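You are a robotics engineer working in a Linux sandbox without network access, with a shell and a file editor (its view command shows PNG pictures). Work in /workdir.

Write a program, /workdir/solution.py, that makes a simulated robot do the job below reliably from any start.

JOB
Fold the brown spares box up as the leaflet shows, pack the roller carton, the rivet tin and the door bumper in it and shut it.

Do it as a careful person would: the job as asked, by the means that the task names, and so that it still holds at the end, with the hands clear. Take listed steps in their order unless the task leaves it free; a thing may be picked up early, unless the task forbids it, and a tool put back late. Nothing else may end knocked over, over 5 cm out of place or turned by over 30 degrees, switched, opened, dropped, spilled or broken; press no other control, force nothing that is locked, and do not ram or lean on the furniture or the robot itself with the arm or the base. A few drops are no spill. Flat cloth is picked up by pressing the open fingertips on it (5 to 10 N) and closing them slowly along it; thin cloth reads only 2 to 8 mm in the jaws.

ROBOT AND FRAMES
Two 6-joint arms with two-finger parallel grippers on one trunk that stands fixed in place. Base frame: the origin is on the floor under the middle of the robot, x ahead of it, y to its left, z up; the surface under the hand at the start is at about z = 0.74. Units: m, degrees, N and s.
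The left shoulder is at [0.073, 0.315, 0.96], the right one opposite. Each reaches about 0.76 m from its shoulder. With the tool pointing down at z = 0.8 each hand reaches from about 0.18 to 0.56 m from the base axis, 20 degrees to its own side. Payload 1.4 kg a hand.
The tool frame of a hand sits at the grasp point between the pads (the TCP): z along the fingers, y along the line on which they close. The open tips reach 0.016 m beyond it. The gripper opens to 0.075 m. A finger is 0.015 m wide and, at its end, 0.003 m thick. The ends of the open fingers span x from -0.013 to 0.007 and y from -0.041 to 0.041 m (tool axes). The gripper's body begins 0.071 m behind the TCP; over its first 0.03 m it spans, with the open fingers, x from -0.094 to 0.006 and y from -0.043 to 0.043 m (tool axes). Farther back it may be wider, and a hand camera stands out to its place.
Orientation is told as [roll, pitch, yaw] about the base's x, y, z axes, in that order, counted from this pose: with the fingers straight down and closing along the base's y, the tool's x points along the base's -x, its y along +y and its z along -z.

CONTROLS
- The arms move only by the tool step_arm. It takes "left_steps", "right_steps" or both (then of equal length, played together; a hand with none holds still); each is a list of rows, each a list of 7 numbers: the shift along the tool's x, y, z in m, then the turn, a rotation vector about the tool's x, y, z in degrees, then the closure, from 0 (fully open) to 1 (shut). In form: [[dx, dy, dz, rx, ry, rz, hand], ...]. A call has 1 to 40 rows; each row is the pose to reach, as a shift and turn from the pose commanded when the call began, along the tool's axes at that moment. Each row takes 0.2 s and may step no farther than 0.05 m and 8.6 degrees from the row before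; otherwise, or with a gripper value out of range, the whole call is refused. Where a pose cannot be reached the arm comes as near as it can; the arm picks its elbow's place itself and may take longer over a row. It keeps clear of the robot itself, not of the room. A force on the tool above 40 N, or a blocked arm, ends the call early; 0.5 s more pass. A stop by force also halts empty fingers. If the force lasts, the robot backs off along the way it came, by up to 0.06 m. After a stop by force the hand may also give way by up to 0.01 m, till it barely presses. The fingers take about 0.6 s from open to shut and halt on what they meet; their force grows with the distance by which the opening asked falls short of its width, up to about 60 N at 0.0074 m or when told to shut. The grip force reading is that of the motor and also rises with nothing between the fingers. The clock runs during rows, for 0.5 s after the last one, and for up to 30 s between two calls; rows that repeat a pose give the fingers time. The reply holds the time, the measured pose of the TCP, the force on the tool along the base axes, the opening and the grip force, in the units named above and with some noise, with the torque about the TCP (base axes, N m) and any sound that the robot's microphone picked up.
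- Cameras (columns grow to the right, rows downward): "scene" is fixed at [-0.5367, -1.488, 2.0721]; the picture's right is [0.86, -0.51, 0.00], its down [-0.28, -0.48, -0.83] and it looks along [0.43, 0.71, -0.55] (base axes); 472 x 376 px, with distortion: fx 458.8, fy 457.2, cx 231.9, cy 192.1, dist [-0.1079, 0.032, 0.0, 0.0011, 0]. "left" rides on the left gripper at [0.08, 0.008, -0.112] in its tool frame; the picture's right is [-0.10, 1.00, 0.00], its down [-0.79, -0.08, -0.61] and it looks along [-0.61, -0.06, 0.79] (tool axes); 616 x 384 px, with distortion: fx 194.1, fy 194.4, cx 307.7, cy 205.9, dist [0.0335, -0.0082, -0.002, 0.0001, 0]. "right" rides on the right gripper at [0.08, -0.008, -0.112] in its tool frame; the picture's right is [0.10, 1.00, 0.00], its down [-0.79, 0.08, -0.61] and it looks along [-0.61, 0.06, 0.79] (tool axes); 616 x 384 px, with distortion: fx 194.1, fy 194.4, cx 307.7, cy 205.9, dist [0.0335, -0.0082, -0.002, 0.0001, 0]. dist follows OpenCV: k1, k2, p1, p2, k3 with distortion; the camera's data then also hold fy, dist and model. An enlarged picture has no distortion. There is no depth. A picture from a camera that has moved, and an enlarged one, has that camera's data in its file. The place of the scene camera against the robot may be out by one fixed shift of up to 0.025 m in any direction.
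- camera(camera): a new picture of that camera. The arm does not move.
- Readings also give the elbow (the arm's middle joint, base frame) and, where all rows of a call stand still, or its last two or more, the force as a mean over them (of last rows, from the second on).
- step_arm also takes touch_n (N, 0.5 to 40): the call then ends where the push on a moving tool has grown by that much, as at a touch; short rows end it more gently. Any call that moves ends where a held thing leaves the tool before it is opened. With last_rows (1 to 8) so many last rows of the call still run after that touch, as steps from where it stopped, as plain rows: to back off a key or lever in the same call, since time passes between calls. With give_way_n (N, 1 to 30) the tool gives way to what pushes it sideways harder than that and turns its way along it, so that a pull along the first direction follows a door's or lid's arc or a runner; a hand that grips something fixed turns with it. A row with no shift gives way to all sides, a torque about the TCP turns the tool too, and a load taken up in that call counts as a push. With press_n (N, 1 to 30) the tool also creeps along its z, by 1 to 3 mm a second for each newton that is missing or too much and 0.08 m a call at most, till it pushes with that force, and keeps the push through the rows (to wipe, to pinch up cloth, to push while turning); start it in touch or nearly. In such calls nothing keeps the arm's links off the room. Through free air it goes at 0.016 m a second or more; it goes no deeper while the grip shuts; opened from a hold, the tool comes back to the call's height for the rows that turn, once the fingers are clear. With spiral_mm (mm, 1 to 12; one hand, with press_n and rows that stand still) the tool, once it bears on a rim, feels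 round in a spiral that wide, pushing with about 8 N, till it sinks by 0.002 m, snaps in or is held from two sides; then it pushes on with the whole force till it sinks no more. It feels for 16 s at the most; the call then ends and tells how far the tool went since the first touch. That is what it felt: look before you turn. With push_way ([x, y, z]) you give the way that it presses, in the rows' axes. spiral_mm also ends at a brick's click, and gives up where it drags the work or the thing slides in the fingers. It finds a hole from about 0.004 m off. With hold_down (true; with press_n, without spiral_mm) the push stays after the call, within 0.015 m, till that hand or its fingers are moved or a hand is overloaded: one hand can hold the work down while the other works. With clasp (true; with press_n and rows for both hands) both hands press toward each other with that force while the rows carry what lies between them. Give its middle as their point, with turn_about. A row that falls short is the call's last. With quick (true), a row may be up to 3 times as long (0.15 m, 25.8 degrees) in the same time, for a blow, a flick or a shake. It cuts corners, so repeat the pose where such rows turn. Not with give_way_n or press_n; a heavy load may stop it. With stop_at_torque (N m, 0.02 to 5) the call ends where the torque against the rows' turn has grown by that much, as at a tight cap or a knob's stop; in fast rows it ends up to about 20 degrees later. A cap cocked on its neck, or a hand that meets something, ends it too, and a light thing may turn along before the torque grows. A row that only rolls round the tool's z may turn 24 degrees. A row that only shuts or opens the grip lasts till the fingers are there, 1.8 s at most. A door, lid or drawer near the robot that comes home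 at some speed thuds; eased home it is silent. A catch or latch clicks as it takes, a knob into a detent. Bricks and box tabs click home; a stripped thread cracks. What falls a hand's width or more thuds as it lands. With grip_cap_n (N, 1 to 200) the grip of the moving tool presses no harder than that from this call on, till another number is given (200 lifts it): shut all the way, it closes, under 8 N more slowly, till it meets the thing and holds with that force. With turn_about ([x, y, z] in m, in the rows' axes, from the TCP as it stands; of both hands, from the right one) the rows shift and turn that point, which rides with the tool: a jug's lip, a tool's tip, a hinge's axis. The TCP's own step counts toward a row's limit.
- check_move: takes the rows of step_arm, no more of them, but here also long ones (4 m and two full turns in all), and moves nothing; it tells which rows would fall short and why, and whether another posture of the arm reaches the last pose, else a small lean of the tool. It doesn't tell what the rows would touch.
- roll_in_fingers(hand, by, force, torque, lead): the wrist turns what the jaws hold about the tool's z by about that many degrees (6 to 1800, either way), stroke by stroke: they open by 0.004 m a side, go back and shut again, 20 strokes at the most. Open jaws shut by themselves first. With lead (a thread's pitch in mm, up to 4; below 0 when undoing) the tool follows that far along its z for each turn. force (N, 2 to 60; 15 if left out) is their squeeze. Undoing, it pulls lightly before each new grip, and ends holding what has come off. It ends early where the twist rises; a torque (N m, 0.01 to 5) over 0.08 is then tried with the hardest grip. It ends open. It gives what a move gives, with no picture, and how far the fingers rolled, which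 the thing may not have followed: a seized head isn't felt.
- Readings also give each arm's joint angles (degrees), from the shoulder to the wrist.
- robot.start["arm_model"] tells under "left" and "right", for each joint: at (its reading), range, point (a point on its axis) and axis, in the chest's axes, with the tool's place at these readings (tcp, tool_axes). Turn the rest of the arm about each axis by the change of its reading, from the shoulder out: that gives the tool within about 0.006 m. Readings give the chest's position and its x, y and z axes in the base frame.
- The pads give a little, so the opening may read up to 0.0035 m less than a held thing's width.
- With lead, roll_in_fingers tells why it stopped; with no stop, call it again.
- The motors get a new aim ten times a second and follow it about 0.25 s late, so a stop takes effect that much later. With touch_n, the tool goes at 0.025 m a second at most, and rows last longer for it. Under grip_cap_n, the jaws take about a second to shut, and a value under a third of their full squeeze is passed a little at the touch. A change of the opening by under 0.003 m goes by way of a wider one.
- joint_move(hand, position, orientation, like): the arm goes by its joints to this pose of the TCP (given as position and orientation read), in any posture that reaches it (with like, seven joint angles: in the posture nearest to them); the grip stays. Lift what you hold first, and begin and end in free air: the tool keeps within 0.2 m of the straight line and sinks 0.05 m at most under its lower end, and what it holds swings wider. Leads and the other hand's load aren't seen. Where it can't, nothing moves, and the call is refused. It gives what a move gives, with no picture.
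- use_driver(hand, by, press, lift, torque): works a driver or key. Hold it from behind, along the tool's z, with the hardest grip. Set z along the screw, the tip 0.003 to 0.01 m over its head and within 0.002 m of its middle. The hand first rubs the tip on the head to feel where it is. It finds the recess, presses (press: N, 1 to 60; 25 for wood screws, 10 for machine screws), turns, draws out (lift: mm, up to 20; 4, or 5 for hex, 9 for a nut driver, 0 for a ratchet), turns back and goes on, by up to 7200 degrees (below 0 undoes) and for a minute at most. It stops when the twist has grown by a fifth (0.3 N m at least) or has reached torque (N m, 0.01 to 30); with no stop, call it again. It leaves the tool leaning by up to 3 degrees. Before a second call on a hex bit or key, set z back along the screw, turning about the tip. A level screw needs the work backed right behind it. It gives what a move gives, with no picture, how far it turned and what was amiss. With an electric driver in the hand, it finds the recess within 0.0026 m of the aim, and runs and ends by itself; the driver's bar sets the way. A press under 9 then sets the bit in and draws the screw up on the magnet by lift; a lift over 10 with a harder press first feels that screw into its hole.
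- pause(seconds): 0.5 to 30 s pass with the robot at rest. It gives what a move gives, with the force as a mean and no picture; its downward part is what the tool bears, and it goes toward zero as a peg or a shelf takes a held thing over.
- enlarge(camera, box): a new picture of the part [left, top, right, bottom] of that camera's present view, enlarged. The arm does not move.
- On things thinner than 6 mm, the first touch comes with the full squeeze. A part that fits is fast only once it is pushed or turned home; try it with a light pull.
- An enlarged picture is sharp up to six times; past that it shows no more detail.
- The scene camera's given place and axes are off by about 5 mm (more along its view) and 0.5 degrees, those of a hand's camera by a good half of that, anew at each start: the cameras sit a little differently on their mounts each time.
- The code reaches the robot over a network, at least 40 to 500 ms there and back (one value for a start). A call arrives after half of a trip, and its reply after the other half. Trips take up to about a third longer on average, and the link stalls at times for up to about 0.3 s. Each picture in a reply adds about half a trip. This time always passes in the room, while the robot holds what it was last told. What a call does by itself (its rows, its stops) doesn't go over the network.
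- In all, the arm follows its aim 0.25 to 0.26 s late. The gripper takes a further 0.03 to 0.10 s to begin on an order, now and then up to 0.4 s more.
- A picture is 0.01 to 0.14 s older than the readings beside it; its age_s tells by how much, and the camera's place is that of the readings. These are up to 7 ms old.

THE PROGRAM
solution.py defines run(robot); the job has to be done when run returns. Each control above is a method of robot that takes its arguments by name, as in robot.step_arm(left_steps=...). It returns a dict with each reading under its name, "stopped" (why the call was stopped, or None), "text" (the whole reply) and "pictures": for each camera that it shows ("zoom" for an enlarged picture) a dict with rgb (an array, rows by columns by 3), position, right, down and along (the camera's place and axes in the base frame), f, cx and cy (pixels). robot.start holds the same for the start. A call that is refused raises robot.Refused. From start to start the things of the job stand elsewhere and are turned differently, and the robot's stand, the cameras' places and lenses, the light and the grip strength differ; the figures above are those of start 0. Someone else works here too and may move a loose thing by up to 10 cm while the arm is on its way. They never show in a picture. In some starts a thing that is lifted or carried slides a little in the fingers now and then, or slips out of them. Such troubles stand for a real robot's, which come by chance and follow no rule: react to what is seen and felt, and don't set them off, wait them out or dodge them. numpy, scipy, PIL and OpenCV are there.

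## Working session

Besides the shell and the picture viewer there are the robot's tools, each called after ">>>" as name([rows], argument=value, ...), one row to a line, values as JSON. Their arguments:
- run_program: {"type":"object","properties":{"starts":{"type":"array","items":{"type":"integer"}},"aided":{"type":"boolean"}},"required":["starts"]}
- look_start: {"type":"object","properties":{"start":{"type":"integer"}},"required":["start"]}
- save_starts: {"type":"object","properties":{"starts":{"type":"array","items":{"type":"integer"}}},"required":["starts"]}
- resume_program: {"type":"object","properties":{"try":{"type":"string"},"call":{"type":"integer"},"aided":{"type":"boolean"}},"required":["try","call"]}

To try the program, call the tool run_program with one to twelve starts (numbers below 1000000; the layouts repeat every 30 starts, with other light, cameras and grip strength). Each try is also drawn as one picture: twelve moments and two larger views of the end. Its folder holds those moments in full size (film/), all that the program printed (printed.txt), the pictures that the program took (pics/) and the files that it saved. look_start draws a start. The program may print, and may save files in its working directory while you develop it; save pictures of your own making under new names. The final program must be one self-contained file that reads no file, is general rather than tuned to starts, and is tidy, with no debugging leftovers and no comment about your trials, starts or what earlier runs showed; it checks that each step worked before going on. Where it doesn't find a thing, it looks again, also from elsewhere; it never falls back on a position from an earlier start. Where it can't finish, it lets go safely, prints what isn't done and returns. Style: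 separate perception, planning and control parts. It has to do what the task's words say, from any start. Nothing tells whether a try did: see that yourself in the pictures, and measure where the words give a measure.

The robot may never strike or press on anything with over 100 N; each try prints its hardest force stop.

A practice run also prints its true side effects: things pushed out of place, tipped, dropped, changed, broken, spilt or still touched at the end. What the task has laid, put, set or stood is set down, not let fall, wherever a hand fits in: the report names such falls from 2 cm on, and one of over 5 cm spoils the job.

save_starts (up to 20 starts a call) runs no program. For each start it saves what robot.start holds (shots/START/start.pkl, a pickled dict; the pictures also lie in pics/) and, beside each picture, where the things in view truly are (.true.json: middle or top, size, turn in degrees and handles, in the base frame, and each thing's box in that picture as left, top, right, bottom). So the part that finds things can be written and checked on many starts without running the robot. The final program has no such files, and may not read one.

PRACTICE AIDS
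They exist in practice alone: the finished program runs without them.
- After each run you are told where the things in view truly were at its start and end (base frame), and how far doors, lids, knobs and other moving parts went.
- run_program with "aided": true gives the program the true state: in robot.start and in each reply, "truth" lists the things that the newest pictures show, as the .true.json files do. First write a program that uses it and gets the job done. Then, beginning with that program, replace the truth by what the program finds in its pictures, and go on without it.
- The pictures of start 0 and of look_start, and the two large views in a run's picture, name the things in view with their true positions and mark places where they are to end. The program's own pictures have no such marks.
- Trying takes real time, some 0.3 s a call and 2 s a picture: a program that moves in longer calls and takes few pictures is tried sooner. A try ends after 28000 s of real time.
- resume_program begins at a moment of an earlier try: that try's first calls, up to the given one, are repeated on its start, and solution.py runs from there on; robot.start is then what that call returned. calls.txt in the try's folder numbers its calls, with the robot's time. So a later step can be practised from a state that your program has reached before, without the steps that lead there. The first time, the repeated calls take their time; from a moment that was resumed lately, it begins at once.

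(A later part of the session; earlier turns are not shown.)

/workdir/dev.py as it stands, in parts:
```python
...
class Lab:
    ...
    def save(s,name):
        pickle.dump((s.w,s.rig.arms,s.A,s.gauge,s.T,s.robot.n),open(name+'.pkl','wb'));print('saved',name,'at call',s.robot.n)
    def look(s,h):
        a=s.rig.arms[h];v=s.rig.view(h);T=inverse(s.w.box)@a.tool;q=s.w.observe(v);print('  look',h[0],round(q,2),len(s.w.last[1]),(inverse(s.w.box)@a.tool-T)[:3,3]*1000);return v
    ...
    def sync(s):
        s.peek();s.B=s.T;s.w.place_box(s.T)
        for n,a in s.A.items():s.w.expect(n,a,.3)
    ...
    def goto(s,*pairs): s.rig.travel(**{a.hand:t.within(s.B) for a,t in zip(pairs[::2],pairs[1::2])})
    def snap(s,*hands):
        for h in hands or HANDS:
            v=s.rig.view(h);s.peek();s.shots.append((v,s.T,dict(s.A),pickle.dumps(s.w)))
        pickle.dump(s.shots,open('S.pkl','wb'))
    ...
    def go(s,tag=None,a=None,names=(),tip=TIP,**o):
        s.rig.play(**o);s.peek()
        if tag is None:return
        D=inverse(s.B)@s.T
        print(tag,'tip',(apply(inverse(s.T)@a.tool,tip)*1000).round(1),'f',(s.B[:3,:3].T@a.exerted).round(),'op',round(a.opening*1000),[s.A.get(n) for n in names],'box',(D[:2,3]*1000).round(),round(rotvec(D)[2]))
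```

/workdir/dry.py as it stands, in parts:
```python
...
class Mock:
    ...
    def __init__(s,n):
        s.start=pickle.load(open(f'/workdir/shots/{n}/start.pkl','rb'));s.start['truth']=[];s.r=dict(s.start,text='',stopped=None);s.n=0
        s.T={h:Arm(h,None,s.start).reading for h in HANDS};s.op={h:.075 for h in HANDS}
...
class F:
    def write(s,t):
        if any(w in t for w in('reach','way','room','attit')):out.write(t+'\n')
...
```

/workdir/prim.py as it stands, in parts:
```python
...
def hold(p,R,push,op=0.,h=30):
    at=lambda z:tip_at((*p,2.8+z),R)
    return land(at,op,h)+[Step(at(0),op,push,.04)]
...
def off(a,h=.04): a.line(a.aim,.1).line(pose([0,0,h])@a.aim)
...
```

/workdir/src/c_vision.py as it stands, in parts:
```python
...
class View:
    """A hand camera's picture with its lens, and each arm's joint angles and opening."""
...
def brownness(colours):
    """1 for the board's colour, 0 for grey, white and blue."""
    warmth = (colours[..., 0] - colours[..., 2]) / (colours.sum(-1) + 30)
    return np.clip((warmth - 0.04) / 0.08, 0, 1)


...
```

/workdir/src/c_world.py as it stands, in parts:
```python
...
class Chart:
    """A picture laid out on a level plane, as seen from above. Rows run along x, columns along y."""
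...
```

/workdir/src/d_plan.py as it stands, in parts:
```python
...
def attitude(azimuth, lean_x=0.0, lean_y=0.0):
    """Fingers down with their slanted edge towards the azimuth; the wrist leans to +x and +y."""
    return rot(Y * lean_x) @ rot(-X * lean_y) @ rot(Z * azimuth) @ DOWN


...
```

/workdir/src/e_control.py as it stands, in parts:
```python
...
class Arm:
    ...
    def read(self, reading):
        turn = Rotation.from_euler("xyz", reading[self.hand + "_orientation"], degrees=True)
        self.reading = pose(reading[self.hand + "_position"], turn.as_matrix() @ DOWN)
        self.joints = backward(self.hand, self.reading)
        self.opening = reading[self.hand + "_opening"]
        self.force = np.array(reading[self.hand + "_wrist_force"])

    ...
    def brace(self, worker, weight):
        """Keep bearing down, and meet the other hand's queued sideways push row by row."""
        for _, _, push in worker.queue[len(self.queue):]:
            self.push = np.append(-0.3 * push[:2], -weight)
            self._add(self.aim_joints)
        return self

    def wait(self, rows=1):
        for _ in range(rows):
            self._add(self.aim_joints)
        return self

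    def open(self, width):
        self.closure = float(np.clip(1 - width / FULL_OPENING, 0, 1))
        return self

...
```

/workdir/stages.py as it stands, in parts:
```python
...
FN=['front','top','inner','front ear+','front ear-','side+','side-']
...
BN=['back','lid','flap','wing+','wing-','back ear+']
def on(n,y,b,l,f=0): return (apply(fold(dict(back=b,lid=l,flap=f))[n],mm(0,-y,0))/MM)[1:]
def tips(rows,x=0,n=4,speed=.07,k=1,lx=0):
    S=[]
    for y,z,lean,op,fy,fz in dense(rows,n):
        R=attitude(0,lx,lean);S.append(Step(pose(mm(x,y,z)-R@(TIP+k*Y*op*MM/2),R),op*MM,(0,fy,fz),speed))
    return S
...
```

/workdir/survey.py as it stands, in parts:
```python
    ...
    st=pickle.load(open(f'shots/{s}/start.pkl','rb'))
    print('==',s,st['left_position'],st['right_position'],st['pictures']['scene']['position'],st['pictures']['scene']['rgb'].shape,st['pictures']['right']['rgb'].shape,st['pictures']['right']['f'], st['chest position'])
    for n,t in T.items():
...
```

```bash
cd /workdir
cat >> stages.py <<'E'
def rrow(l,fy,fz,u=42,gap=0):
    a=on('lid',130+u,90,l);d=a-[-78-gap,42];return (*a,-np.degrees(np.arctan2(d[1],d[0])),np.hypot(*d),fy,fz)
def both(lab,PL,PR,n=6):
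    for k in range(len(PL)-1):
        for a,b in zip(tips(PL[k:k+2],lx=-8,n=n)[1:],tips(PR[k:k+2],lx=-8,n=n)[1:]):
            lab.run(lab.L,[a]);lab.run(lab.R,[b]);m=max(len(lab.L.queue),len(lab.R.queue))
            for h in(lab.L,lab.R):h.wait(m-len(h.queue))
def shut(lab):
    L,R=lab.L,lab.R;b=lab.A['back']
    wall=lambda f:(80,22,50,0,-f,0);p=on('lid',195,b,0)
    HS=tips([(125,70,50,0,0,0),(95,22,50,0,0,0)],lx=-8,n=1)+tips([(95,22,50,0,0,0),wall(0)],lx=-8,speed=.03)
    def row(b,l,u,lean,op):
        F=min(200/u,np.interp(l,[7,12],[1.7,9]));return (*on('lid',130+u,b,l),lean,op,F*sin(b+l),F*cos(b+l))
    PR=[(*p,-62,0,0,0),row(50,4,58,-62,0),row(70,4,50,-50,0),row(90,5,46,-45,0),row(90,12,45,-45,20),row(90,30,44,-45,45),row(90,50,43,-42,50),rrow(66,2,-4.5,42,3)]
    S=tips([(p[0]-80,p[1]-5,-62,0,0,0),PR[0]],lx=-8)
    lab.goto(L,HS[0],R,S[0]);lab.look('left');lab.sync();lab.run(L,HS[1:]);lab.run(R,S);lab.go()
    both(lab,[wall(.9*r[4]) for r in PR],PR);lab.go('tilt',R,BN,TIP+Y*.025);lab.sync()
    lab.run(R,tips([rrow(66,1,-4.5,42,3)]*2,lx=-8,n=1));lab.run(L,tips([wall(0),(125,50,50,0,0,0),(120,115,50,0,0,0)],lx=-8,n=1));lab.go('left',R,BN,TIP+Y*.025);lab.sync();lab.snap();lab.save('tilt')
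    assert lab.A['lid']>50 or not lab.robot.last['truth']
def shut2(lab):
    L,R=lab.L,lab.R;f=lab.A['flap'];l=max(lab.A['lid'],60)
    def lrow(l,f,F):
        s=l+f;return (*(on('flap',273+24,90,l,f)+[2,0]),45,0,F*cos(s),-F*sin(s)-.5)
    PL=[lrow(l,f,0),lrow(l,85,3.7),lrow(l,108,7.2),lrow(72,108,7.2),lrow(79,103,6.5)]
    PR=[rrow(66,1,-4.5,42,3),rrow(66,4.5,-4.5),rrow(66,7.5,-4.5),rrow(72,7.5,-4.5),rrow(79,7,-4.5)]
    lab.run(L,tips([(120,115,50,0,0,0),PL[0]],lx=-8,speed=.04));lab.go('at',L,BN)
    for k in range(len(PL)-1):both(lab,PL[k:k+2],PR[k:k+2]);lab.go(k,L,BN)
    lab.save('tucked');y,z=PL[-1][:2]
    both(lab,[PL[-1],(y+15,z+4,45,0,0,0),(y+15,z+40,30,0,0,0),(45,z+40,25,0,0,0)],[PR[-1]]+[rrow(81,1.5,-4.5)]*3,3);lab.go('off',L,BN)
    both(lab,[(45,z+40,25,0,0,0),(48,57,25,0,0,-2),(48,57,25,0,-2,-15)],[rrow(81,1.5,-4.5),rrow(88,2,-4),rrow(88,4,-4)],10);lab.go('press',L,BN)
    L.wait(40);lab.go('held',L,BN+FN[:3]);lab.save('pressed')
    both(lab,[(48,57,25,0,-2,-15)]+[(48,57,25,0,0,-10)]*2,[rrow(88,4,-4),rrow(88,0,0),(-70,120,-25,60,0,0)],3);lab.go('roff',L,BN);off(L,.1);lab.go('free',L,BN)
    for t in(3,30):lab.robot.pause(seconds=t);lab.snap();lab.go(t,L,BN)
E
cat > solution.py <<'E'
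import sys
sys.path.insert(0,'/workdir')
from stages import *
def run(robot):
    lab=Lab(robot,load='053_start24/back');L,R=lab.L,lab.R
    shut(lab);shut2(lab)
E
BOX="pose([.38,.075,.74],rot(Z*-6))" python dry.py 2>&1 | tail -3
```

```text
(no output)
```

>>> resume_program(try="053_start24", call=186, aided=true)

```text
start 24: the program crashed; ended at 577 s after 9 calls; force stops 0; side effects: wp box lid is still touched; picture: runs/054_start24/film.png
truly, at the start (base frame, m): brown spares box middle [0.443, 0.001, 0.741], turned -176.0 degrees; roller carton middle [0.434, 0.289, 0.751], turned -118.0 degrees; brown spares box inside top [0.443, 0.0, 0.743], turned -176.0 degrees; rivet tin middle [0.554, 0.323, 0.75], turned -109.0 degrees; door bumper middle [0.408, -0.417, 0.75], turned 85.0 degrees; brown spares box right front ear middle [0.319, 0.096, 0.741], turned to -0.0 degrees (shut 90.0, open 0.0); brown spares box wall top middle [0.435, 0.134, 0.741], turned to -0.0 degrees (shut 90.0, open 0.0); brown spares box inner wall middle [0.433, 0.164, 0.741], turned to -0.0 degrees (shut 90.0, open 0.0); brown spares box front wall middle [0.437, 0.104, 0.741], turned to -0.0 degrees (shut 90.0, open 0.0); brown spares box right side middle [0.325, -0.006, 0.741], turned to 0.0 degrees (shut 90.0, open 0.0); brown spares box right back ear middle [0.332, -0.109, 0.741], turned to 0.0 degrees (shut 90.0, open 0.0); brown spares box right lid wing middle [0.35, -0.21, 0.741], turned to 0.0 degrees (shut 90.0, open 0.0); brown spares box back wall middle [0.45, -0.102, 0.741], turned to -0.0 degrees (shut 90.0, open 0.0); brown spares box left front ear middle [0.554, 0.111, 0.741], turned to -0.0 degrees (shut 90.0, open 0.0);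 brown spares box lid middle [0.457, -0.2, 0.741], turned to 0.0 degrees (shut 90.0, open 0.0); brown spares box left side middle [0.561, 0.009, 0.741], turned to 0.0 degrees (shut 90.0, open 0.0)
truly, at the end (base frame, m): brown spares box middle [0.364, 0.193, 0.775], turned 166.0 degrees; roller carton middle [0.434, 0.291, 0.751], turned -117.0 degrees; brown spares box inside top [0.364, 0.192, 0.777], turned 166.0 degrees; rivet tin middle [0.554, 0.323, 0.75], turned -109.0 degrees; door bumper middle [0.407, -0.421, 0.75], turned 85.0 degrees; brown spares box wall top middle [0.377, 0.275, 0.812], turned to 84.9 degrees (shut 90.0, open 0.0); brown spares box left side middle [0.446, 0.178, 0.82], turned to 91.3 degrees (shut 90.0, open 0.0); brown spares box inner wall middle [0.38, 0.266, 0.788], turned to 94.3 degrees (shut 90.0, open 0.0); brown spares box lid middle [0.303, 0.03, 0.865], turned to -0.0 degrees (shut 90.0, open 0.0); brown spares box front wall middle [0.382, 0.272, 0.786], turned to 89.5 degrees (shut 90.0, open 0.0); brown spares box back wall middle [0.334, 0.102, 0.806], turned to 26.8 degrees (shut 90.0, open 0.0); brown spares box left back ear middle [0.398, 0.115, 0.827], turned to 87.8 degrees (shut 90.0, open 0.0); brown spares box left lid wing middle [0.382, 0.02, 0.9], turned to 97.0 degrees (shut 90.0, open 0.0); brown spares box right side middle [0.274, 0.222, 0.782], turned to 91.4 degrees (shut 90.0, open 0.0); brown spares box right back ear middle [0.281, 0.145, 0.801], turned to 88.3 degrees (shut 90.0, open 0.0); brown spares box lid flap middle [0.277, -0.017, 0.929], turned to 62.2 degrees (shut 90.0, open 0.0)
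truly, parts that move: brown spares box right front ear turns from 90 (shut) to 0 (open) degrees: -0 at the start, -0 to 89.6 on the way, 89.6 at the end; brown spares box wall top turns from 90 (shut) to 0 (open) degrees: -0 at the start, -0 to 84.9 on the way, 84.9 at the end; brown spares box inner wall turns from 90 (shut) to 0 (open) degrees: -0 at the start, -0 to 97.3 on the way, 94.3 at the end; brown spares box front wall turns from 90 (shut) to 0 (open) degrees: -0 at the start, -0 to 89.6 on the way, 89.5 at the end; brown spares box right side turns from 90 (shut) to 0 (open) degrees: 0 at the start, 0 to 91.4 on the way, 91.4 at the end; brown spares box right back ear turns from 90 (shut) to 0 (open) degrees: 0 at the start, 0 to 88.7 on the way, 88.3 at the end; brown spares box right lid wing turns from 90 (shut) to 0 (open) degrees: 0 at the start, 0 to 92.2 on the way, 92 at the end; brown spares box back wall turns from 90 (shut) to 0 (open) degrees: -0 at the start, -0 to 29.5 on the way, 26.8 at the end
  look l 0.74 142 [-2.2 -1.  -0.3]
tilt tip [  3.9 -68.9  54.7] f [-0. -0.  1.] op 53 [27.1, 0.3, 62.2, 97.0, 92.0, 87.9] box [-8. 21.] -3
left tip [  38.1 -115.    48.7] f [ 0. -0.  1.] op 53 [26.9, 0.1, 62.2, 97.0, 92.0, 87.8] box [-14.  67.] -16
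saved tilt at call 195
Traceback (most recent call last):
  File "solution.py", line 6, in run
    shut(lab);shut2(lab)
    ~~~~^^^^^
  File "/workdir/stages.py", line 221, in shut
    assert lab.A['lid']>50 or not lab.robot.last['truth']
           ^^^^^^^^^^^^^^^^^^^^^^^^^^^^^^^^^^^^^^^^^^^^^^
AssertionError
```

```bash
cd /workdir
cat >> stages.py <<'E'
def prow(b,l,u,lean,op,bias=.35):
    F=min(200/u,np.interp(l,[7,12],[1.7,9]));s=b+l;return (*on('lid',130+u,b,l),lean,op,F*(sin(s)+bias*cos(s)),F*(cos(s)-bias*sin(s)))
def move1(lab):
    L,R=lab.L,lab.R;b=lab.A['back'];p=on('lid',200,b,0)
    HS=hold((0,5),attitude(0,-10,35),(0,0,-12),0,70)
    PR=[(p[0]-80,p[1]-5,-62,0,0,0),(*p,-62,0,0,0),prow(50,4,70,-60,0),prow(70,4,70,-50,0),prow(90,6,70,-45,0),prow(90,12,70,-45,0),prow(90,30,70,-40,0)]
    S=tips(PR,lx=-8);lab.goto(L,HS[0],R,S[0]);lab.look('left');lab.sync();lab.run(L,HS[1:]);lab.go();lab.run(R,S).wait(30);L.brace(R,12);lab.go('up',R,BN)
    q=on('lid',200,47,12);lab.run(R,tips([PR[-1],prow(70,20,70,-45,0)[:4]+(1,0),(*q,-50,0,0,0),(q[0]-25,q[1],-50,0,0,0)],lx=-8));lab.go();off(L,.07);lab.go('rest',R,BN)
    if not lab.robot.last['truth']:lab.A.update(back=46,lid=12)
    lab.sync();lab.snap();lab.save('raised')
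def shut(lab):
    L,R=lab.L,lab.R;b=lab.A['back'];l=lab.A['lid']
    wall=lambda f:(80,43,45,0,-f,0);p=on('lid',178,b,l)
    HS=tips([(125,80,45,0,0,0),(95,43,45,0,0,0)],lx=-8,n=1)+tips([(95,43,45,0,0,0),wall(0)],lx=-8,speed=.03)
    PR=[(*p,-55,0,0,0),prow(70,20,47,-48,15)[:4]+(1.5,-1),prow(90,30,45,-45,45),prow(90,50,43,-42,50),rrow(66,1.5,-4.5,42,3)]
    S=tips([(p[0]-25,p[1]+3,-55,0,0,0),PR[0]],lx=-8)
    lab.goto(L,HS[0],R,S[0]);lab.look('left');lab.sync();lab.run(L,HS[1:]);lab.run(R,S);lab.go()
    both(lab,[wall(.9*r[4]) for r in PR],PR);lab.go('tilt',R,BN,TIP+Y*.025);lab.sync()
    assert lab.A['lid']>50 or not lab.robot.last['truth']
    lab.run(R,tips([rrow(66,1,-4.5,42,3)]*2,lx=-8,n=1));lab.run(L,tips([wall(0),(125,55,50,0,0,0),(120,115,50,0,0,0)],lx=-8,n=1));lab.go('left',R,BN,TIP+Y*.025);lab.sync();lab.snap();lab.save('tilt')
    assert lab.A['lid']>50 or not lab.robot.last['truth']
E
sed -i 's/    shut(lab)/    move1(lab);shut(lab)/' solution.py
BOX="pose([.38,.075,.74],rot(Z*-6))" python dry.py 2>&1 | tail -3
```

```text
(no output)
```

>>> resume_program(try="053_start24", call=186, aided=true)

```text
start 24: the program crashed; ended at 595 s after 15 calls; force stops 0; side effects: wp box lid is still touched; picture: runs/055_start24/film.png
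truly, at the start (base frame, m): brown spares box middle [0.443, 0.001, 0.741], turned -176.0 degrees; roller carton middle [0.434, 0.289, 0.751], turned -118.0 degrees; brown spares box inside top [0.443, 0.0, 0.743], turned -176.0 degrees; rivet tin middle [0.554, 0.323, 0.75], turned -109.0 degrees; door bumper middle [0.408, -0.417, 0.75], turned 85.0 degrees; brown spares box right front ear middle [0.319, 0.096, 0.741], turned to -0.0 degrees (shut 90.0, open 0.0); brown spares box wall top middle [0.435, 0.134, 0.741], turned to -0.0 degrees (shut 90.0, open 0.0); brown spares box inner wall middle [0.433, 0.164, 0.741], turned to -0.0 degrees (shut 90.0, open 0.0); brown spares box front wall middle [0.437, 0.104, 0.741], turned to -0.0 degrees (shut 90.0, open 0.0); brown spares box right side middle [0.325, -0.006, 0.741], turned to 0.0 degrees (shut 90.0, open 0.0); brown spares box right back ear middle [0.332, -0.109, 0.741], turned to 0.0 degrees (shut 90.0, open 0.0); brown spares box right lid wing middle [0.35, -0.21, 0.741], turned to 0.0 degrees (shut 90.0, open 0.0); brown spares box back wall middle [0.45, -0.102, 0.741], turned to -0.0 degrees (shut 90.0, open 0.0); brown spares box left front ear middle [0.554, 0.111, 0.741], turned to -0.0 degrees (shut 90.0, open 0.0); brown spares box lid middle [0.457, -0.2, 0.741], turned to 0.0 degrees (shut 90.0, open 0.0); brown spares box left side middle [0.561, 0.009, 0.741], turned to 0.0 degrees (shut 90.0, open 0.0)
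truly, at the end (base frame, m): brown spares box middle [0.385, 0.181, 0.741], turned 172.0 degrees; roller carton middle [0.435, 0.296, 0.751], turned -114.0 degrees; brown spares box inside top [0.385, 0.179, 0.743], turned 172.0 degrees; rivet tin middle [0.554, 0.323, 0.75], turned -109.0 degrees; door bumper middle [0.407, -0.421, 0.75], turned 85.0 degrees; brown spares box wall top middle [0.395, 0.253, 0.795], turned to 82.2 degrees (shut 90.0, open 0.0); brown spares box inner wall middle [0.395, 0.25, 0.769], turned to 96.9 degrees (shut 90.0, open 0.0); brown spares box back wall middle [0.373, 0.091, 0.764], turned to 58.8 degrees (shut 90.0, open 0.0); brown spares box lid middle [0.368, 0.055, 0.855], turned to 12.5 degrees (shut 90.0, open 0.0); brown spares box front wall middle [0.396, 0.257, 0.768], turned to 89.5 degrees (shut 90.0, open 0.0); brown spares box left side middle [0.475, 0.168, 0.768], turned to 91.3 degrees (shut 90.0, open 0.0); brown spares box right back ear middle [0.314, 0.116, 0.767], turned to 88.6 degrees (shut 90.0, open 0.0); brown spares box right side middle [0.295, 0.193, 0.768], turned to 91.3 degrees (shut 90.0, open 0.0); brown spares box left back ear middle [0.436, 0.099, 0.767], turned to 88.6 degrees (shut 90.0, open 0.0); brown spares box right lid wing middle [0.285, 0.084, 0.864], turned to 92.1 degrees (shut 90.0, open 0.0); brown spares box left lid wing middle [0.454, 0.061, 0.864], turned to 97.0 degrees (shut 90.0, open 0.0)
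truly, parts that move: brown spares box right front ear turns from 90 (shut) to 0 (open) degrees: -0 at the start, -0 to 89.6 on the way, 89.6 at the end; brown spares box wall top turns from 90 (shut) to 0 (open) degrees: -0 at the start, -0 to 82.2 on the way, 82.2 at the end; brown spares box inner wall turns from 90 (shut) to 0 (open) degrees: -0 at the start, -0 to 97.3 on the way, 96.9 at the end; brown spares box front wall turns from 90 (shut) to 0 (open) degrees: -0 at the start, -0 to 89.5 on the way, 89.5 at the end; brown spares box right side turns from 90 (shut) to 0 (open) degrees: 0 at the start, 0 to 91.4 on the way, 91.3 at the end; brown spares box right back ear turns from 90 (shut) to 0 (open) degrees: 0 at the start, 0 to 88.8 on the way, 88.6 at the end; brown spares box right lid wing turns from 90 (shut) to 0 (open) degrees: 0 at the start, 0 to 92.1 on the way, 92.1 at the end; brown spares box back wall turns from 90 (shut) to 0 (open) degrees: -0 at the start, -0 to 90.5 on the way, 58.8 at the end
  look l 0.63 130 [-0.4 -1.5  0.4]
up tip [ -2.8 -42.9 114.5] f [ 0.  1. -2.] op 0 [90.5, 25.8, 62.2, 97.1, 92.1, 90.0] box [-0. -0.] 0
rest tip [   0.4 -174.7   99.5] f [-0. -0.  0.] op 0 [90.5, 11.2, 62.2, 97.1, 92.1, 88.3] box [-0. -0.] 0
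saved raised at call 196
  look l 0.14 148 [-0.2  2.1 -0.5]
tilt tip [  -3.2 -115.8   50.6] f [0. 0. 0.] op 52 [58.8, 12.5, 62.2, 97.0, 92.1, 88.6] box [-2. 64.] -1
Traceback (most recent call last):
  File "solution.py", line 6, in run
    move1(lab);shut(lab);shut2(lab)
               ~~~~^^^^^
  File "/workdir/stages.py", line 254, in shut
    assert lab.A['lid']>50 or not lab.robot.last['truth']
           ^^^^^^^^^^^^^^^^^^^^^^^^^^^^^^^^^^^^^^^^^^^^^^
AssertionError
```

```bash
cd /workdir && cat > solution.py <<'E'
import sys
sys.path.insert(0,'/workdir')
from stages import *
def run(robot):
    lab=Lab(robot,load='055_start24/raised');L,R=lab.L,lab.R
    print(lab.A['back'])
    if lab.A['back']>70:lab.A['back']=46;lab.sync()
    shut(lab);shut2(lab)
E
BOX="pose([.38,.075,.74],rot(Z*-6))" python dry.py 2>&1 | tail -3
```

```text
(no output)
```

>>> resume_program(try="055_start24", call=196, aided=true)

```text
start 24: the program ran to its end; ended at 668 s after 24 calls; force stops 0; side effects: wp box lid is still touched; picture: runs/056_start24/film.png
truly, at the start (base frame, m): brown spares box middle [0.443, 0.001, 0.741], turned -176.0 degrees; roller carton middle [0.434, 0.289, 0.751], turned -118.0 degrees; brown spares box inside top [0.443, 0.0, 0.743], turned -176.0 degrees; rivet tin middle [0.554, 0.323, 0.75], turned -109.0 degrees; door bumper middle [0.408, -0.417, 0.75], turned 85.0 degrees; brown spares box right front ear middle [0.319, 0.096, 0.741], turned to -0.0 degrees (shut 90.0, open 0.0); brown spares box wall top middle [0.435, 0.134, 0.741], turned to -0.0 degrees (shut 90.0, open 0.0); brown spares box inner wall middle [0.433, 0.164, 0.741], turned to -0.0 degrees (shut 90.0, open 0.0); brown spares box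 front wall middle [0.437, 0.104, 0.741], turned to -0.0 degrees (shut 90.0, open 0.0); brown spares box right side middle [0.325, -0.006, 0.741], turned to 0.0 degrees (shut 90.0, open 0.0); brown spares box right back ear middle [0.332, -0.109, 0.741], turned to 0.0 degrees (shut 90.0, open 0.0); brown spares box right lid wing middle [0.35, -0.21, 0.741], turned to 0.0 degrees (shut 90.0, open 0.0); brown spares box back wall middle [0.45, -0.102, 0.741], turned to -0.0 degrees (shut 90.0, open 0.0); brown spares box left front ear middle [0.554, 0.111, 0.741], turned to -0.0 degrees (shut 90.0, open 0.0); brown spares box lid middle [0.457, -0.2, 0.741], turned to 0.0 degrees (shut 90.0, open 0.0); brown spares box left side middle [0.561, 0.009, 0.741], turned to 0.0 degrees (shut 90.0, open 0.0)
truly, at the end (base frame, m): brown spares box middle [0.375, 0.064, 0.741], turned 171.0 degrees; roller carton middle [0.434, 0.289, 0.751], turned -118.0 degrees; brown spares box inside top [0.375, 0.062, 0.743], turned 171.0 degrees; rivet tin middle [0.554, 0.323, 0.75], turned -109.0 degrees; door bumper middle [0.407, -0.421, 0.75], turned 85.0 degrees; brown spares box lid middle [0.363, -0.007, 0.853], turned to 53.8 degrees (shut 90.0, open 0.0); brown spares box lid flap middle [0.372, 0.045, 0.912], turned to 79.9 degrees (shut 90.0, open 0.0); brown spares box left lid wing middle [0.45, -0.001, 0.847], turned to 96.1 degrees (shut 90.0, open 0.0); brown spares box back wall middle [0.361, -0.024, 0.765], turned to 61.4 degrees (shut 90.0, open 0.0); brown spares box right lid wing middle [0.281, 0.027, 0.847], turned to 91.2 degrees (shut 90.0, open 0.0); brown spares box wall top middle [0.387, 0.136, 0.795], turned to 83.8 degrees (shut 90.0, open 0.0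); brown spares box left back ear middle [0.424, -0.019, 0.767], turned to 88.6 degrees (shut 90.0, open 0.0); brown spares box right back ear middle [0.302, 0.001, 0.767], turned to 88.7 degrees (shut 90.0, open 0.0); brown spares box inner wall middle [0.386, 0.133, 0.769], turned to 95.3 degrees (shut 90.0, open 0.0); brown spares box front wall middle [0.387, 0.14, 0.768], turned to 89.5 degrees (shut 90.0, open 0.0); brown spares box left side middle [0.465, 0.049, 0.768], turned to 91.2 degrees (shut 90.0, open 0.0)
truly, parts that move: brown spares box right front ear turns from 90 (shut) to 0 (open) degrees: -0 at the start, -0 to 89.6 on the way, 89.6 at the end; brown spares box wall top turns from 90 (shut) to 0 (open) degrees: -0 at the start, -0 to 83.8 on the way, 83.8 at the end; brown spares box inner wall turns from 90 (shut) to 0 (open) degrees: -0 at the start, -0 to 97.3 on the way, 95.3 at the end; brown spares box front wall turns from 90 (shut) to 0 (open) degrees: -0 at the start, -0 to 89.6 on the way, 89.5 at the end; brown spares box right side turns from 90 (shut) to 0 (open) degrees: 0 at the start, 0 to 91.4 on the way, 91.3 at the end; brown spares box right back ear turns from 90 (shut) to 0 (open) degrees: 0 at the start, 0 to 90.1 on the way, 88.7 at the end; brown spares box right lid wing turns from 90 (shut) to 0 (open) degrees: 0 at the start, 0 to 92.1 on the way, 91.2 at the end; brown spares box back wall turns from 90 (shut) to 0 (open) degrees: -0 at the start, -0 to 90.5 on the way, 61.4 at the end
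90.5
  look l 0.59 170 [-1.3  0.5 -0.2]
tilt tip [ -2.6 -35.8  66.1] f [ 0. -0. -3.] op 53 [90.5, 70.4, 62.2, 97.1, 92.1, 90.1] box [ 1. -6.] -1
left tip [ -0.3 -38.9  68.1] f [-0. -1. -2.] op 53 [89.4, 69.3, 62.2, 97.0, 92.1, 89.6] box [ 0. -1.] 0
saved tilt at call 204
at tip [-0.4 81.4 87.9] f [ 0. -0. -1.] op 0 [89.2, 69.5, 65.6, 97.0, 92.1, 89.6] box [-0.  0.] 0
0 tip [-0.6 71.9 80.7] f [ 0. -3. -1.] op 0 [88.7, 70.8, 87.7, 97.0, 92.1, 89.6] box [-1. -1.] 0
1 tip [-0.9 55.6 80. ] f [-0. -4.  1.] op 0 [89.4, 69.1, 125.4, 97.0, 92.1, 89.6] box [-1. -1.] 0
2 tip [-2.8 46.1 78.4] f [-0. -4.  0.] op 0 [90.5, 65.2, 137.3, 97.0, 92.1, 90.0] box [-0.  7.] -1
3 tip [-4.2 41.1 62.7] f [ 0. -3.  1.] op 0 [90.4, 68.1, 139.0, 97.0, 92.1, 90.0] box [-0. 12.] -1
saved tucked at call 209
off tip [-4.1 48.6 86. ] f [ 0. -3.  3.] op 0 [87.7, 62.9, 127.0, 97.0, 92.1, 89.5] box [ 1. 14.] -1
press tip [-3.5 63.4 42.6] f [ -1.  -3. -12.] op 0 [86.8, 83.7, 107.7, 96.2, 91.2, 89.5] box [1. 5.] -1
held tip [-3.6 63.4 42.3] f [ -1.  -3. -11.] op 0 [86.8, 83.8, 107.7, 96.1, 91.2, 89.5, 89.5, 83.8, 95.4] box [1. 5.] -1
saved pressed at call 212
roff tip [-3.9 63.5 42.1] f [-1. -2. -6.] op 0 [86.8, 83.9, 107.7, 96.1, 91.2, 89.5] box [1. 5.] -1
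free tip [  1.4  59.7 151.4] f [-1. -0.  1.] op 0 [62.2, 53.9, 79.9, 96.1, 91.2, 88.7] box [-1. -4.] -1
3 tip [  1.4  59.6 151.4] f [-1. -0.  1.] op 0 [62.1, 53.9, 79.9, 96.1, 91.2, 88.7] box [-1. -4.] -1
30 tip [  1.3  59.6 151.4] f [-1. -0.  1.] op 0 [61.4, 53.8, 79.9, 96.1, 91.2, 88.6] box [-2. -4.] -1
```

```bash
cd /workdir
python - <<'E'
s=open('/workdir/stages.py').read()
s=s.replace("PL=[lrow(l,f,0),lrow(l,85,3.7),lrow(l,108,7.2),lrow(72,108,7.2),lrow(79,103,6.5)]","PL=[lrow(l,f,0),lrow(l,85,2.2),lrow(l,106,3.6),lrow(76,106,3.6),lrow(81,103,3.4)]")
s=s.replace("PR=[rrow(66,1,-4.5,42,3),rrow(66,4.5,-4.5),rrow(66,7.5,-4.5),rrow(72,7.5,-4.5),rrow(79,7,-4.5)]","PR=[rrow(66,1,-4.5,42,3),rrow(66,2.2,-4),rrow(66,3.6,-3),rrow(75,3.6,-3),rrow(81,3.4,-3)]")
open('/workdir/stages.py','w').write(s)
E
cat > solution.py <<'E'
import sys
sys.path.insert(0,'/workdir')
from stages import *
def run(robot):
    lab=Lab(robot,load='056_start24/tilt');L,R=lab.L,lab.R
    shut2(lab)
E
```

```text
(no output)
```

>>> resume_program(try="056_start24", call=204, aided=true)

```text
start 24: the program ran to its end; ended at 667 s after 16 calls; force stops 0; side effects: none; picture: runs/057_start24/film.png
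truly, at the start (base frame, m): brown spares box middle [0.443, 0.001, 0.741], turned -176.0 degrees; roller carton middle [0.434, 0.289, 0.751], turned -118.0 degrees; brown spares box inside top [0.443, 0.0, 0.743], turned -176.0 degrees; rivet tin middle [0.554, 0.323, 0.75], turned -109.0 degrees; door bumper middle [0.408, -0.417, 0.75], turned 85.0 degrees; brown spares box right front ear middle [0.319, 0.096, 0.741], turned to -0.0 degrees (shut 90.0, open 0.0); brown spares box wall top middle [0.435, 0.134, 0.741], turned to -0.0 degrees (shut 90.0, open 0.0); brown spares box inner wall middle [0.433, 0.164, 0.741], turned to -0.0 degrees (shut 90.0, open 0.0); brown spares box front wall middle [0.437, 0.104, 0.741], turned to -0.0 degrees (shut 90.0, open 0.0); brown spares box right side middle [0.325, -0.006, 0.741], turned to 0.0 degrees (shut 90.0, open 0.0); brown spares box right back ear middle [0.332, -0.109, 0.741], turned to 0.0 degrees (shut 90.0, open 0.0); brown spares box right lid wing middle [0.35, -0.21, 0.741], turned to 0.0 degrees (shut 90.0, open 0.0); brown spares box back wall middle [0.45, -0.102, 0.741], turned to -0.0 degrees (shut 90.0, open 0.0); brown spares box left front ear middle [0.554, 0.111, 0.741], turned to -0.0 degrees (shut 90.0, open 0.0); brown spares box lid middle [0.457, -0.2, 0.741], turned to 0.0 degrees (shut 90.0, open 0.0); brown spares box left side middle [0.561, 0.009, 0.741], turned to 0.0 degrees (shut 90.0, open 0.0)
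truly, at the end (base frame, m): brown spares box middle [0.376, 0.069, 0.741], turned 172.0 degrees; roller carton middle [0.434, 0.289, 0.751], turned -118.0 degrees; brown spares box inside top [0.376, 0.068, 0.743], turned 172.0 degrees; rivet tin middle [0.554, 0.323, 0.75], turned -109.0 degrees; door bumper middle [0.407, -0.421, 0.75], turned 85.0 degrees; brown spares box back wall middle [0.366, -0.008, 0.768], turned to 87.8 degrees (shut 90.0, open 0.0); brown spares box right back ear middle [0.305, 0.005, 0.767], turned to 89.5 degrees (shut 90.0, open 0.0); brown spares box wall top middle [0.386, 0.142, 0.795], turned to 82.2 degrees (shut 90.0, open 0.0); brown spares box lid middle [0.375, 0.062, 0.791], turned to 94.8 degrees (shut 90.0, open 0.0); brown spares box inner wall middle [0.386, 0.138, 0.769], turned to 96.9 degrees (shut 90.0, open 0.0); brown spares box front wall middle [0.387, 0.145, 0.768], turned to 89.5 degrees (shut 90.0, open 0.0); brown spares box lid flap middle [0.385, 0.134, 0.766], turned to 84.9 degrees (shut 90.0, open 0.0); brown spares box right front ear middle [0.325, 0.15, 0.767], turned to 89.6 degrees (shut 90.0, open 0.0); brown spares box right lid wing middle [0.29, 0.076, 0.771], turned to 92.0 degrees (shut 90.0, open 0.0); brown spares box right side middle [0.286, 0.082, 0.768], turned to 91.3 degrees (shut 90.0, open 0.0); brown spares box left side middle [0.466, 0.057, 0.768], turned to 91.2 degrees (shut 90.0, open 0.0)
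truly, parts that move: brown spares box right front ear turns from 90 (shut) to 0 (open) degrees: -0 at the start, -0 to 89.6 on the way, 89.6 at the end; brown spares box wall top turns from 90 (shut) to 0 (open) degrees: -0 at the start, -0 to 82.2 on the way, 82.2 at the end; brown spares box inner wall turns from 90 (shut) to 0 (open) degrees: -0 at the start, -0 to 97.3 on the way, 96.9 at the end; brown spares box front wall turns from 90 (shut) to 0 (open) degrees: -0 at the start, -0 to 89.6 on the way, 89.5 at the end; brown spares box right side turns from 90 (shut) to 0 (open) degrees: 0 at the start, 0 to 91.4 on the way, 91.3 at the end; brown spares box right back ear turns from 90 (shut) to 0 (open) degrees: 0 at the start, 0 to 90.1 on the way, 89.5 at the end; brown spares box right lid wing turns from 90 (shut) to 0 (open) degrees: 0 at the start, 0 to 92.1 on the way, 92 at the end; brown spares box back wall turns from 90 (shut) to 0 (open) degrees: -0 at the start, -0 to 90.5 on the way, 87.8 at the end
at tip [-0.4 81.6 87.7] f [ 0. -0. -0.] op 0 [89.3, 69.6, 65.4, 97.0, 92.1, 89.6] box [ 0. -0.] 0
0 tip [-0.5 73.1 80.8] f [ 0. -2. -1.] op 0 [87.1, 73.7, 79.6, 97.0, 92.1, 89.5] box [-1. -0.] 0
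1 tip [ 0.  63.1 77.7] f [-0. -2.  1.] op 0 [85.8, 74.8, 101.5, 97.0, 92.1, 89.5] box [-1. -2.] 0
2 tip [-0.3 64.4 66.3] f [ 0. -4. -0.] op 0 [86.4, 79.1, 105.6, 96.9, 92.1, 89.5] box [-1. -1.] 0
3 tip [-0.4 65.4 53.6] f [ 1. -3. -0.] op 0 [87.0, 82.9, 105.7, 96.8, 92.0, 89.5] box [-1. -1.] 0
saved tucked at call 209
off tip [-0.3 44.3 91.4] f [0. 1. 0.] op 0 [86.8, 82.8, 92.9, 96.8, 92.0, 89.5] box [-1.  2.] 0
press tip [-3.3 47.6 50.8] f [ -0.  -1. -13.] op 0 [87.8, 94.9, 84.9, 96.5, 92.0, 89.5] box [-1.  2.] 0
held tip [-3.4 47.6 50.7] f [ -0.  -1. -12.] op 0 [87.8, 94.9, 84.9, 96.5, 92.0, 89.5, 89.5, 82.2, 96.9] box [-1.  2.] 0
saved pressed at call 212
roff tip [-3.2 49.4 50.6] f [-0.  1. -8.] op 0 [87.8, 94.9, 84.9, 96.5, 92.0, 89.5] box [-1.  2.] 0
free tip [  0.7  47.7 154.9] f [ 0. -0.  0.] op 0 [87.8, 94.8, 84.9, 96.5, 92.0, 89.5] box [-1.  2.] 0
3 tip [  0.7  47.7 154.9] f [ 0. -0.  0.] op 0 [87.8, 94.8, 84.9, 96.5, 92.0, 89.5] box [-1.  2.] 0
30 tip [  0.7  47.7 154.9] f [ 0. -0.  0.] op 0 [87.8, 94.8, 84.9, 96.5, 92.0, 89.5] box [-1.  2.] 0
```

```bash
cd /workdir
cat > /tmp/m1.py <<'E'
import sys;sys.path.insert(0,'/workdir')
from dev import *
import json
rows=[]
for n in(0,3,7,11,14,19,22,27):
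    s=pickle.load(open(f'/workdir/shots/{n}/start.pkl','rb'));row=[]
    for h in HANDS:
        v=View(s['pictures'][h],h,{h:(None,0)});c=Chart(v,v.told,(0.05,-.8),(.8,1.5),.004);im=(c.rgb*c.seen[...,None]).astype(np.uint8)[::-1,::-1].copy();cv2.putText(im,f'{n}{h[0]}',(3,14),0,.5,(255,255,0));row.append(im)
    rows.append(np.hstack(row))
cv2.imwrite('/tmp/m.png',np.hstack([np.vstack(rows[:4]),np.vstack(rows[4:])])[...,::-1])
E
python /tmp/m1.py; cat survey.py; ls shots/0 shots/0/pics; python - <<'E'
import json,glob
for n in range(30):
    T={}
    for f in glob.glob(f'/workdir/shots/{n}/**/*.true.json',recursive=True):
        d=json.load(open(f));d=d if isinstance(d,list) else d.get('things',d)
        for t in d:T[t['name']]=t
    if n==0:print([k for k in T if not k.startswith('brown')]);print([t for k,t in T.items() if 'leaf' in k or 'carton' in k])
E
```

```text
import json,pickle,sys,glob
for s in sorted(int(p.split('/')[1]) for p in glob.glob('shots/*')):
    T={}
    for c in ['scene','right','left']:
        d=json.load(open(f'shots/{s}/pics/000_{c}.true.json'))
        for t in d['things']: T[t['name']]=t
    st=pickle.load(open(f'shots/{s}/start.pkl','rb'))
    print('==',s,st['left_position'],st['right_position'],st['pictures']['scene']['position'],st['pictures']['scene']['rgb'].shape,st['pictures']['right']['rgb'].shape,st['pictures']['right']['f'], st['chest position'])
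    for n,t in T.items():
        if 'size' in t: print('   ',n,t.get('centre',t.get('top')),t['size'],t['yaw'])
    if s<2:
        for n,t in T.items():
            if 'size' not in t: print('      ',{k:v for k,v in t.items() if k!='box'})
shots/0:
pics
start.pkl

shots/0/pics:
000_left.json
000_left.png
000_left.true.json
000_right.json
000_right.png
000_right.true.json
000_scene.json
000_scene.png
000_scene.true.json
['roller carton', 'rivet tin', 'door bumper', 'grey care caddy']
[{'name': 'roller carton', 'centre': [0.456, 0.42, 0.751], 'size': [0.075, 0.048, 0.022], 'yaw': 120.0, 'tilt': 0, 'foot_top_z': [0.74, 0.762], 'box': [220, 197, 246, 218]}]
```

View /tmp/m.png

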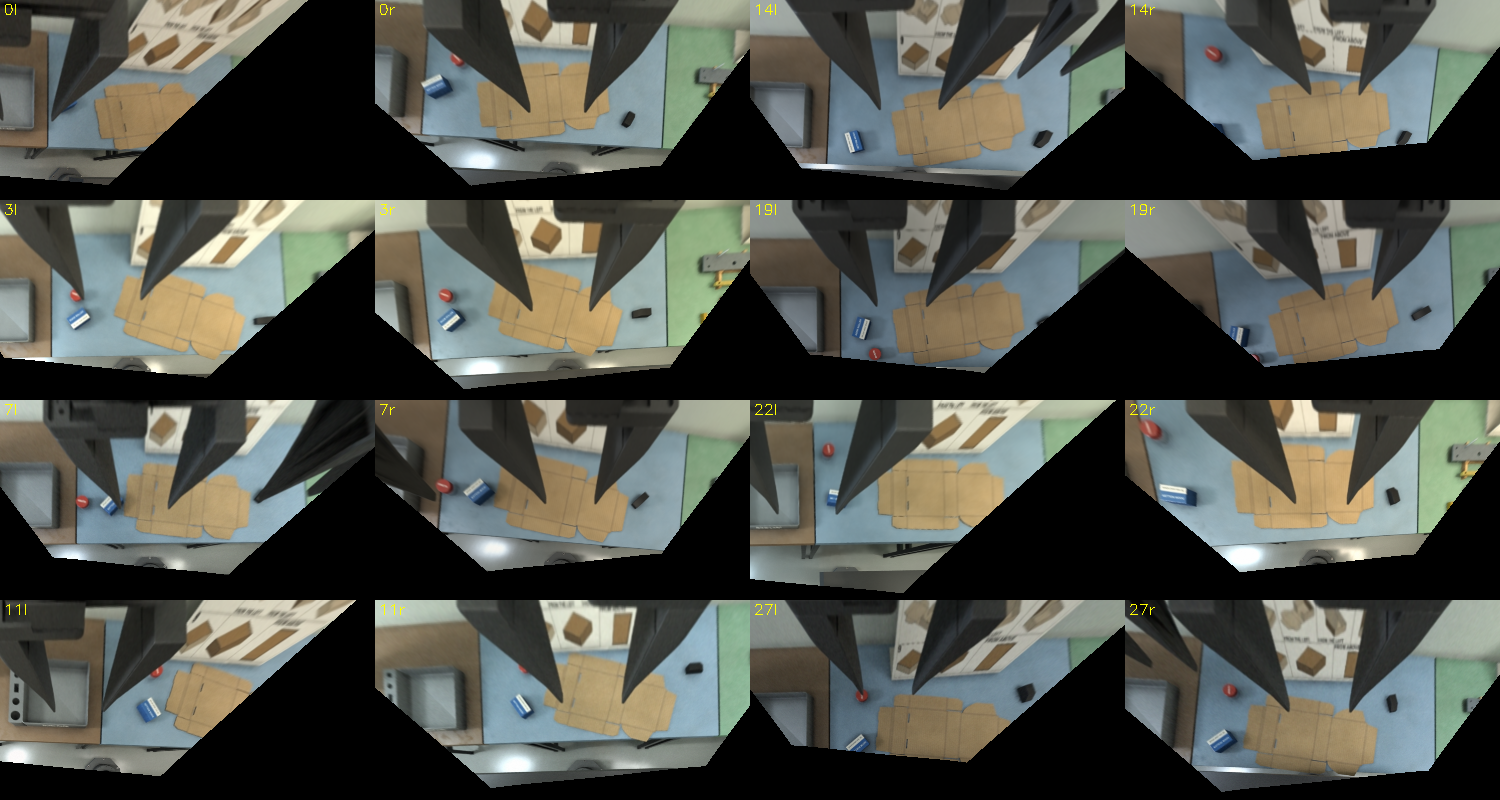

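```bash
cd /workdir && cat > /tmp/m2.py <<'E'
import sys;sys.path.insert(0,'/workdir')
from dev import *
import json
for n in range(0,30):
    s=pickle.load(open(f'/workdir/shots/{n}/start.pkl','rb'));o=''
    T={}
    for c in ['scene','right','left']:
        for t in json.load(open(f'shots/{n}/pics/000_{c}.true.json'))['things']: T[t['name']]=t
    for h in HANDS:
        v=View(s['pictures'][h],h,{h:(None,0)});c=Chart(v,v.told,(0.28,-.4),(.24,.8),.004);p=c.rgb[c.seen];p=p[p.mean(1)>70]
        b=brownness(p)>.9;t=p[:,2]>p[:,0]*1.12
        o+=f' {np.median(p[b],0).astype(int)} {np.median(p[t],0).astype(int)}'
    f=lambda k:(np.array(T[k]['centre'][:2])*1000).astype(int).tolist()+[round(T[k]['yaw'])] if k in T else None
    print(n,o,f('brown spares box'),f('roller carton'),f('rivet tin'),f('door bumper'))
E
python /tmp/m2.py | tr -d ','
```

```text
0  [156 129  89] [113 131 140] [166 142 100] [136 157 164] [434 85 -171] [456 420 120] [562 345 -131] [384 -314 154]
1  [169 144 103] [117 141 153] [169 145 104] [122 144 157] [411 -2 161] [349 299 -126] [454 375 134] [462 -346 -88]
2  [184 158 114] [131 155 168] [171 140  98] [137 152 161] [444 -64 172] [407 222 -109] [665 37 44] [418 -616 154]
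3  [201 171 116] [148 174 181] [186 156 103] [131 153 155] [413 33 161] [375 374 -55] [466 381 -113] [359 -356 -88]
4  [156 135  99] [126 148 162] [167 143 104] [143 165 177] [456 71 -170] [446 313 159] [618 262 154] [384 -414 24]
5  [116 105  79] [103 133 153] [152 134  99] [120 145 159] [453 -31 141] [523 220 -154] [480 319 -148] [533 -345 108]
6  [132 114  89] [ 91 114 138] [134 115  85] [102 125 142] [340 38 -178] [311 293 121] [497 269 -47] [457 -359 -63]
7  [174 152 110] [124 151 166] [158 133  94] [120 140 149] [452 1 173] [432 239 137] [436 351 -103] [469 -365 -42]
8  [148 125  92] [104 121 138] [164 128  91] [116 129 142] [440 -82 167] [356 158 7] [595 172 -131] [420 -512 54]
9  [162 141 103] [121 145 159] [182 156 114] [146 169 182] [462 27 170] [416 302 56] [606 315 -170] [403 -436 -160]
10  [134 113  85] [100 122 139] [152 128  95] [116 139 154] [362 24 169] [400 404 -26] [490 319 -178] [335 -389 24]
11  [170 145 103] [128 152 162] [179 158 115] [133 163 178] [459 -175 164] [417 108 34] [569 88 14] [535 -565 92]
12  [176 145 100] [123 143 151] [168 144 104] [118 141 156] [361 -73 170] [360 181 108] [487 273 -133] [521 -501 173]
13  [146 126  92] [101 123 136] [161 135  98] [124 144 156] [374 -31 161] [361 262 -31] [457 249 -120] [388 -428 64]
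14  [160 136  99] [105 127 142] [163 140 102] [121 146 162] [346 -64 -168] [268 272 -161] [545 264 -122] [304 -447 -24]
15  [143 123  90] [104 127 141] [168 146 107] [133 159 174] [422 76 168] [478 392 85] [345 332 168] [300 -290 62]
16  [166 139  98] [111 131 140] [156 133  95] [108 131 140] [430 -68 171] [306 211 154] [503 262 134] [293 -453 180]
17  [163 140  97] [112 137 146] [123 106  74] [ 92 111 121] [416 -154 163] [281 73 54] [369 146 2] [327 -580 71]
18  [169 144 102] [118 141 153] [176 154 110] [130 158 172] [423 -131 -22] [364 248 -15] [495 286 -4] [376 -396 -160]
19  [136 115  83] [ 87 105 119] [138 115  84] [ 88 105 120] [350 -69 -171] [329 247 -17] [232 195 20] [360 -476 -64]
20  [138 119  86] [ 95 116 128] [157 137 101] [120 147 161] [427 -11 170] [437 292 117] [338 215 88] [522 -452 -127]
21  [176 152 112] [127 152 164] [182 158 116] [137 162 175] [451 -51 179] [547 227 -30] [370 223 114] [461 -438 27]
22  [176 153 107] [126 154 164] [191 160 111] [156 178 184] [473 -9 178] [450 348 79] [642 382 -172] [427 -397 -164]
23  [174 146 106] [114 134 147] [145 122  86] [ 95 113 123] [317 -162 -161] [335 123 -13] [280 221 109] [308 -559 65]
24  [172 145 103] [125 148 162] [168 143 104] [124 147 162] [443 1 -176] [434 289 -118] [554 323 -109] [408 -417 85]
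25  [185 156 114] [132 156 174] [162 137  99] [120 143 156] [446 -89 152] [343 204 69] [507 201 64] [404 -511 9]
26  [162 138  96] [111 135 145] [157 135  93] [109 132 140] [314 -112 178] [380 159 49] [564 236 179] [345 -556 -97]
27  [133 114  84] [ 90 111 125] [149 130  96] [107 132 148] [320 6 174] [273 268 130] [463 252 6] [460 -371 15]
28  [158 133  97] [101 121 137] [138 116  85] [ 90 109 125] [360 -114 -176] [285 165 -125] [395 184 75] [532 -436 -45]
29  [146 123  85] [100 120 129] [142 118  83] [103 121 130] [364 -69 173] [438 257 17] [244 129 -16] [317 -451 31]
```

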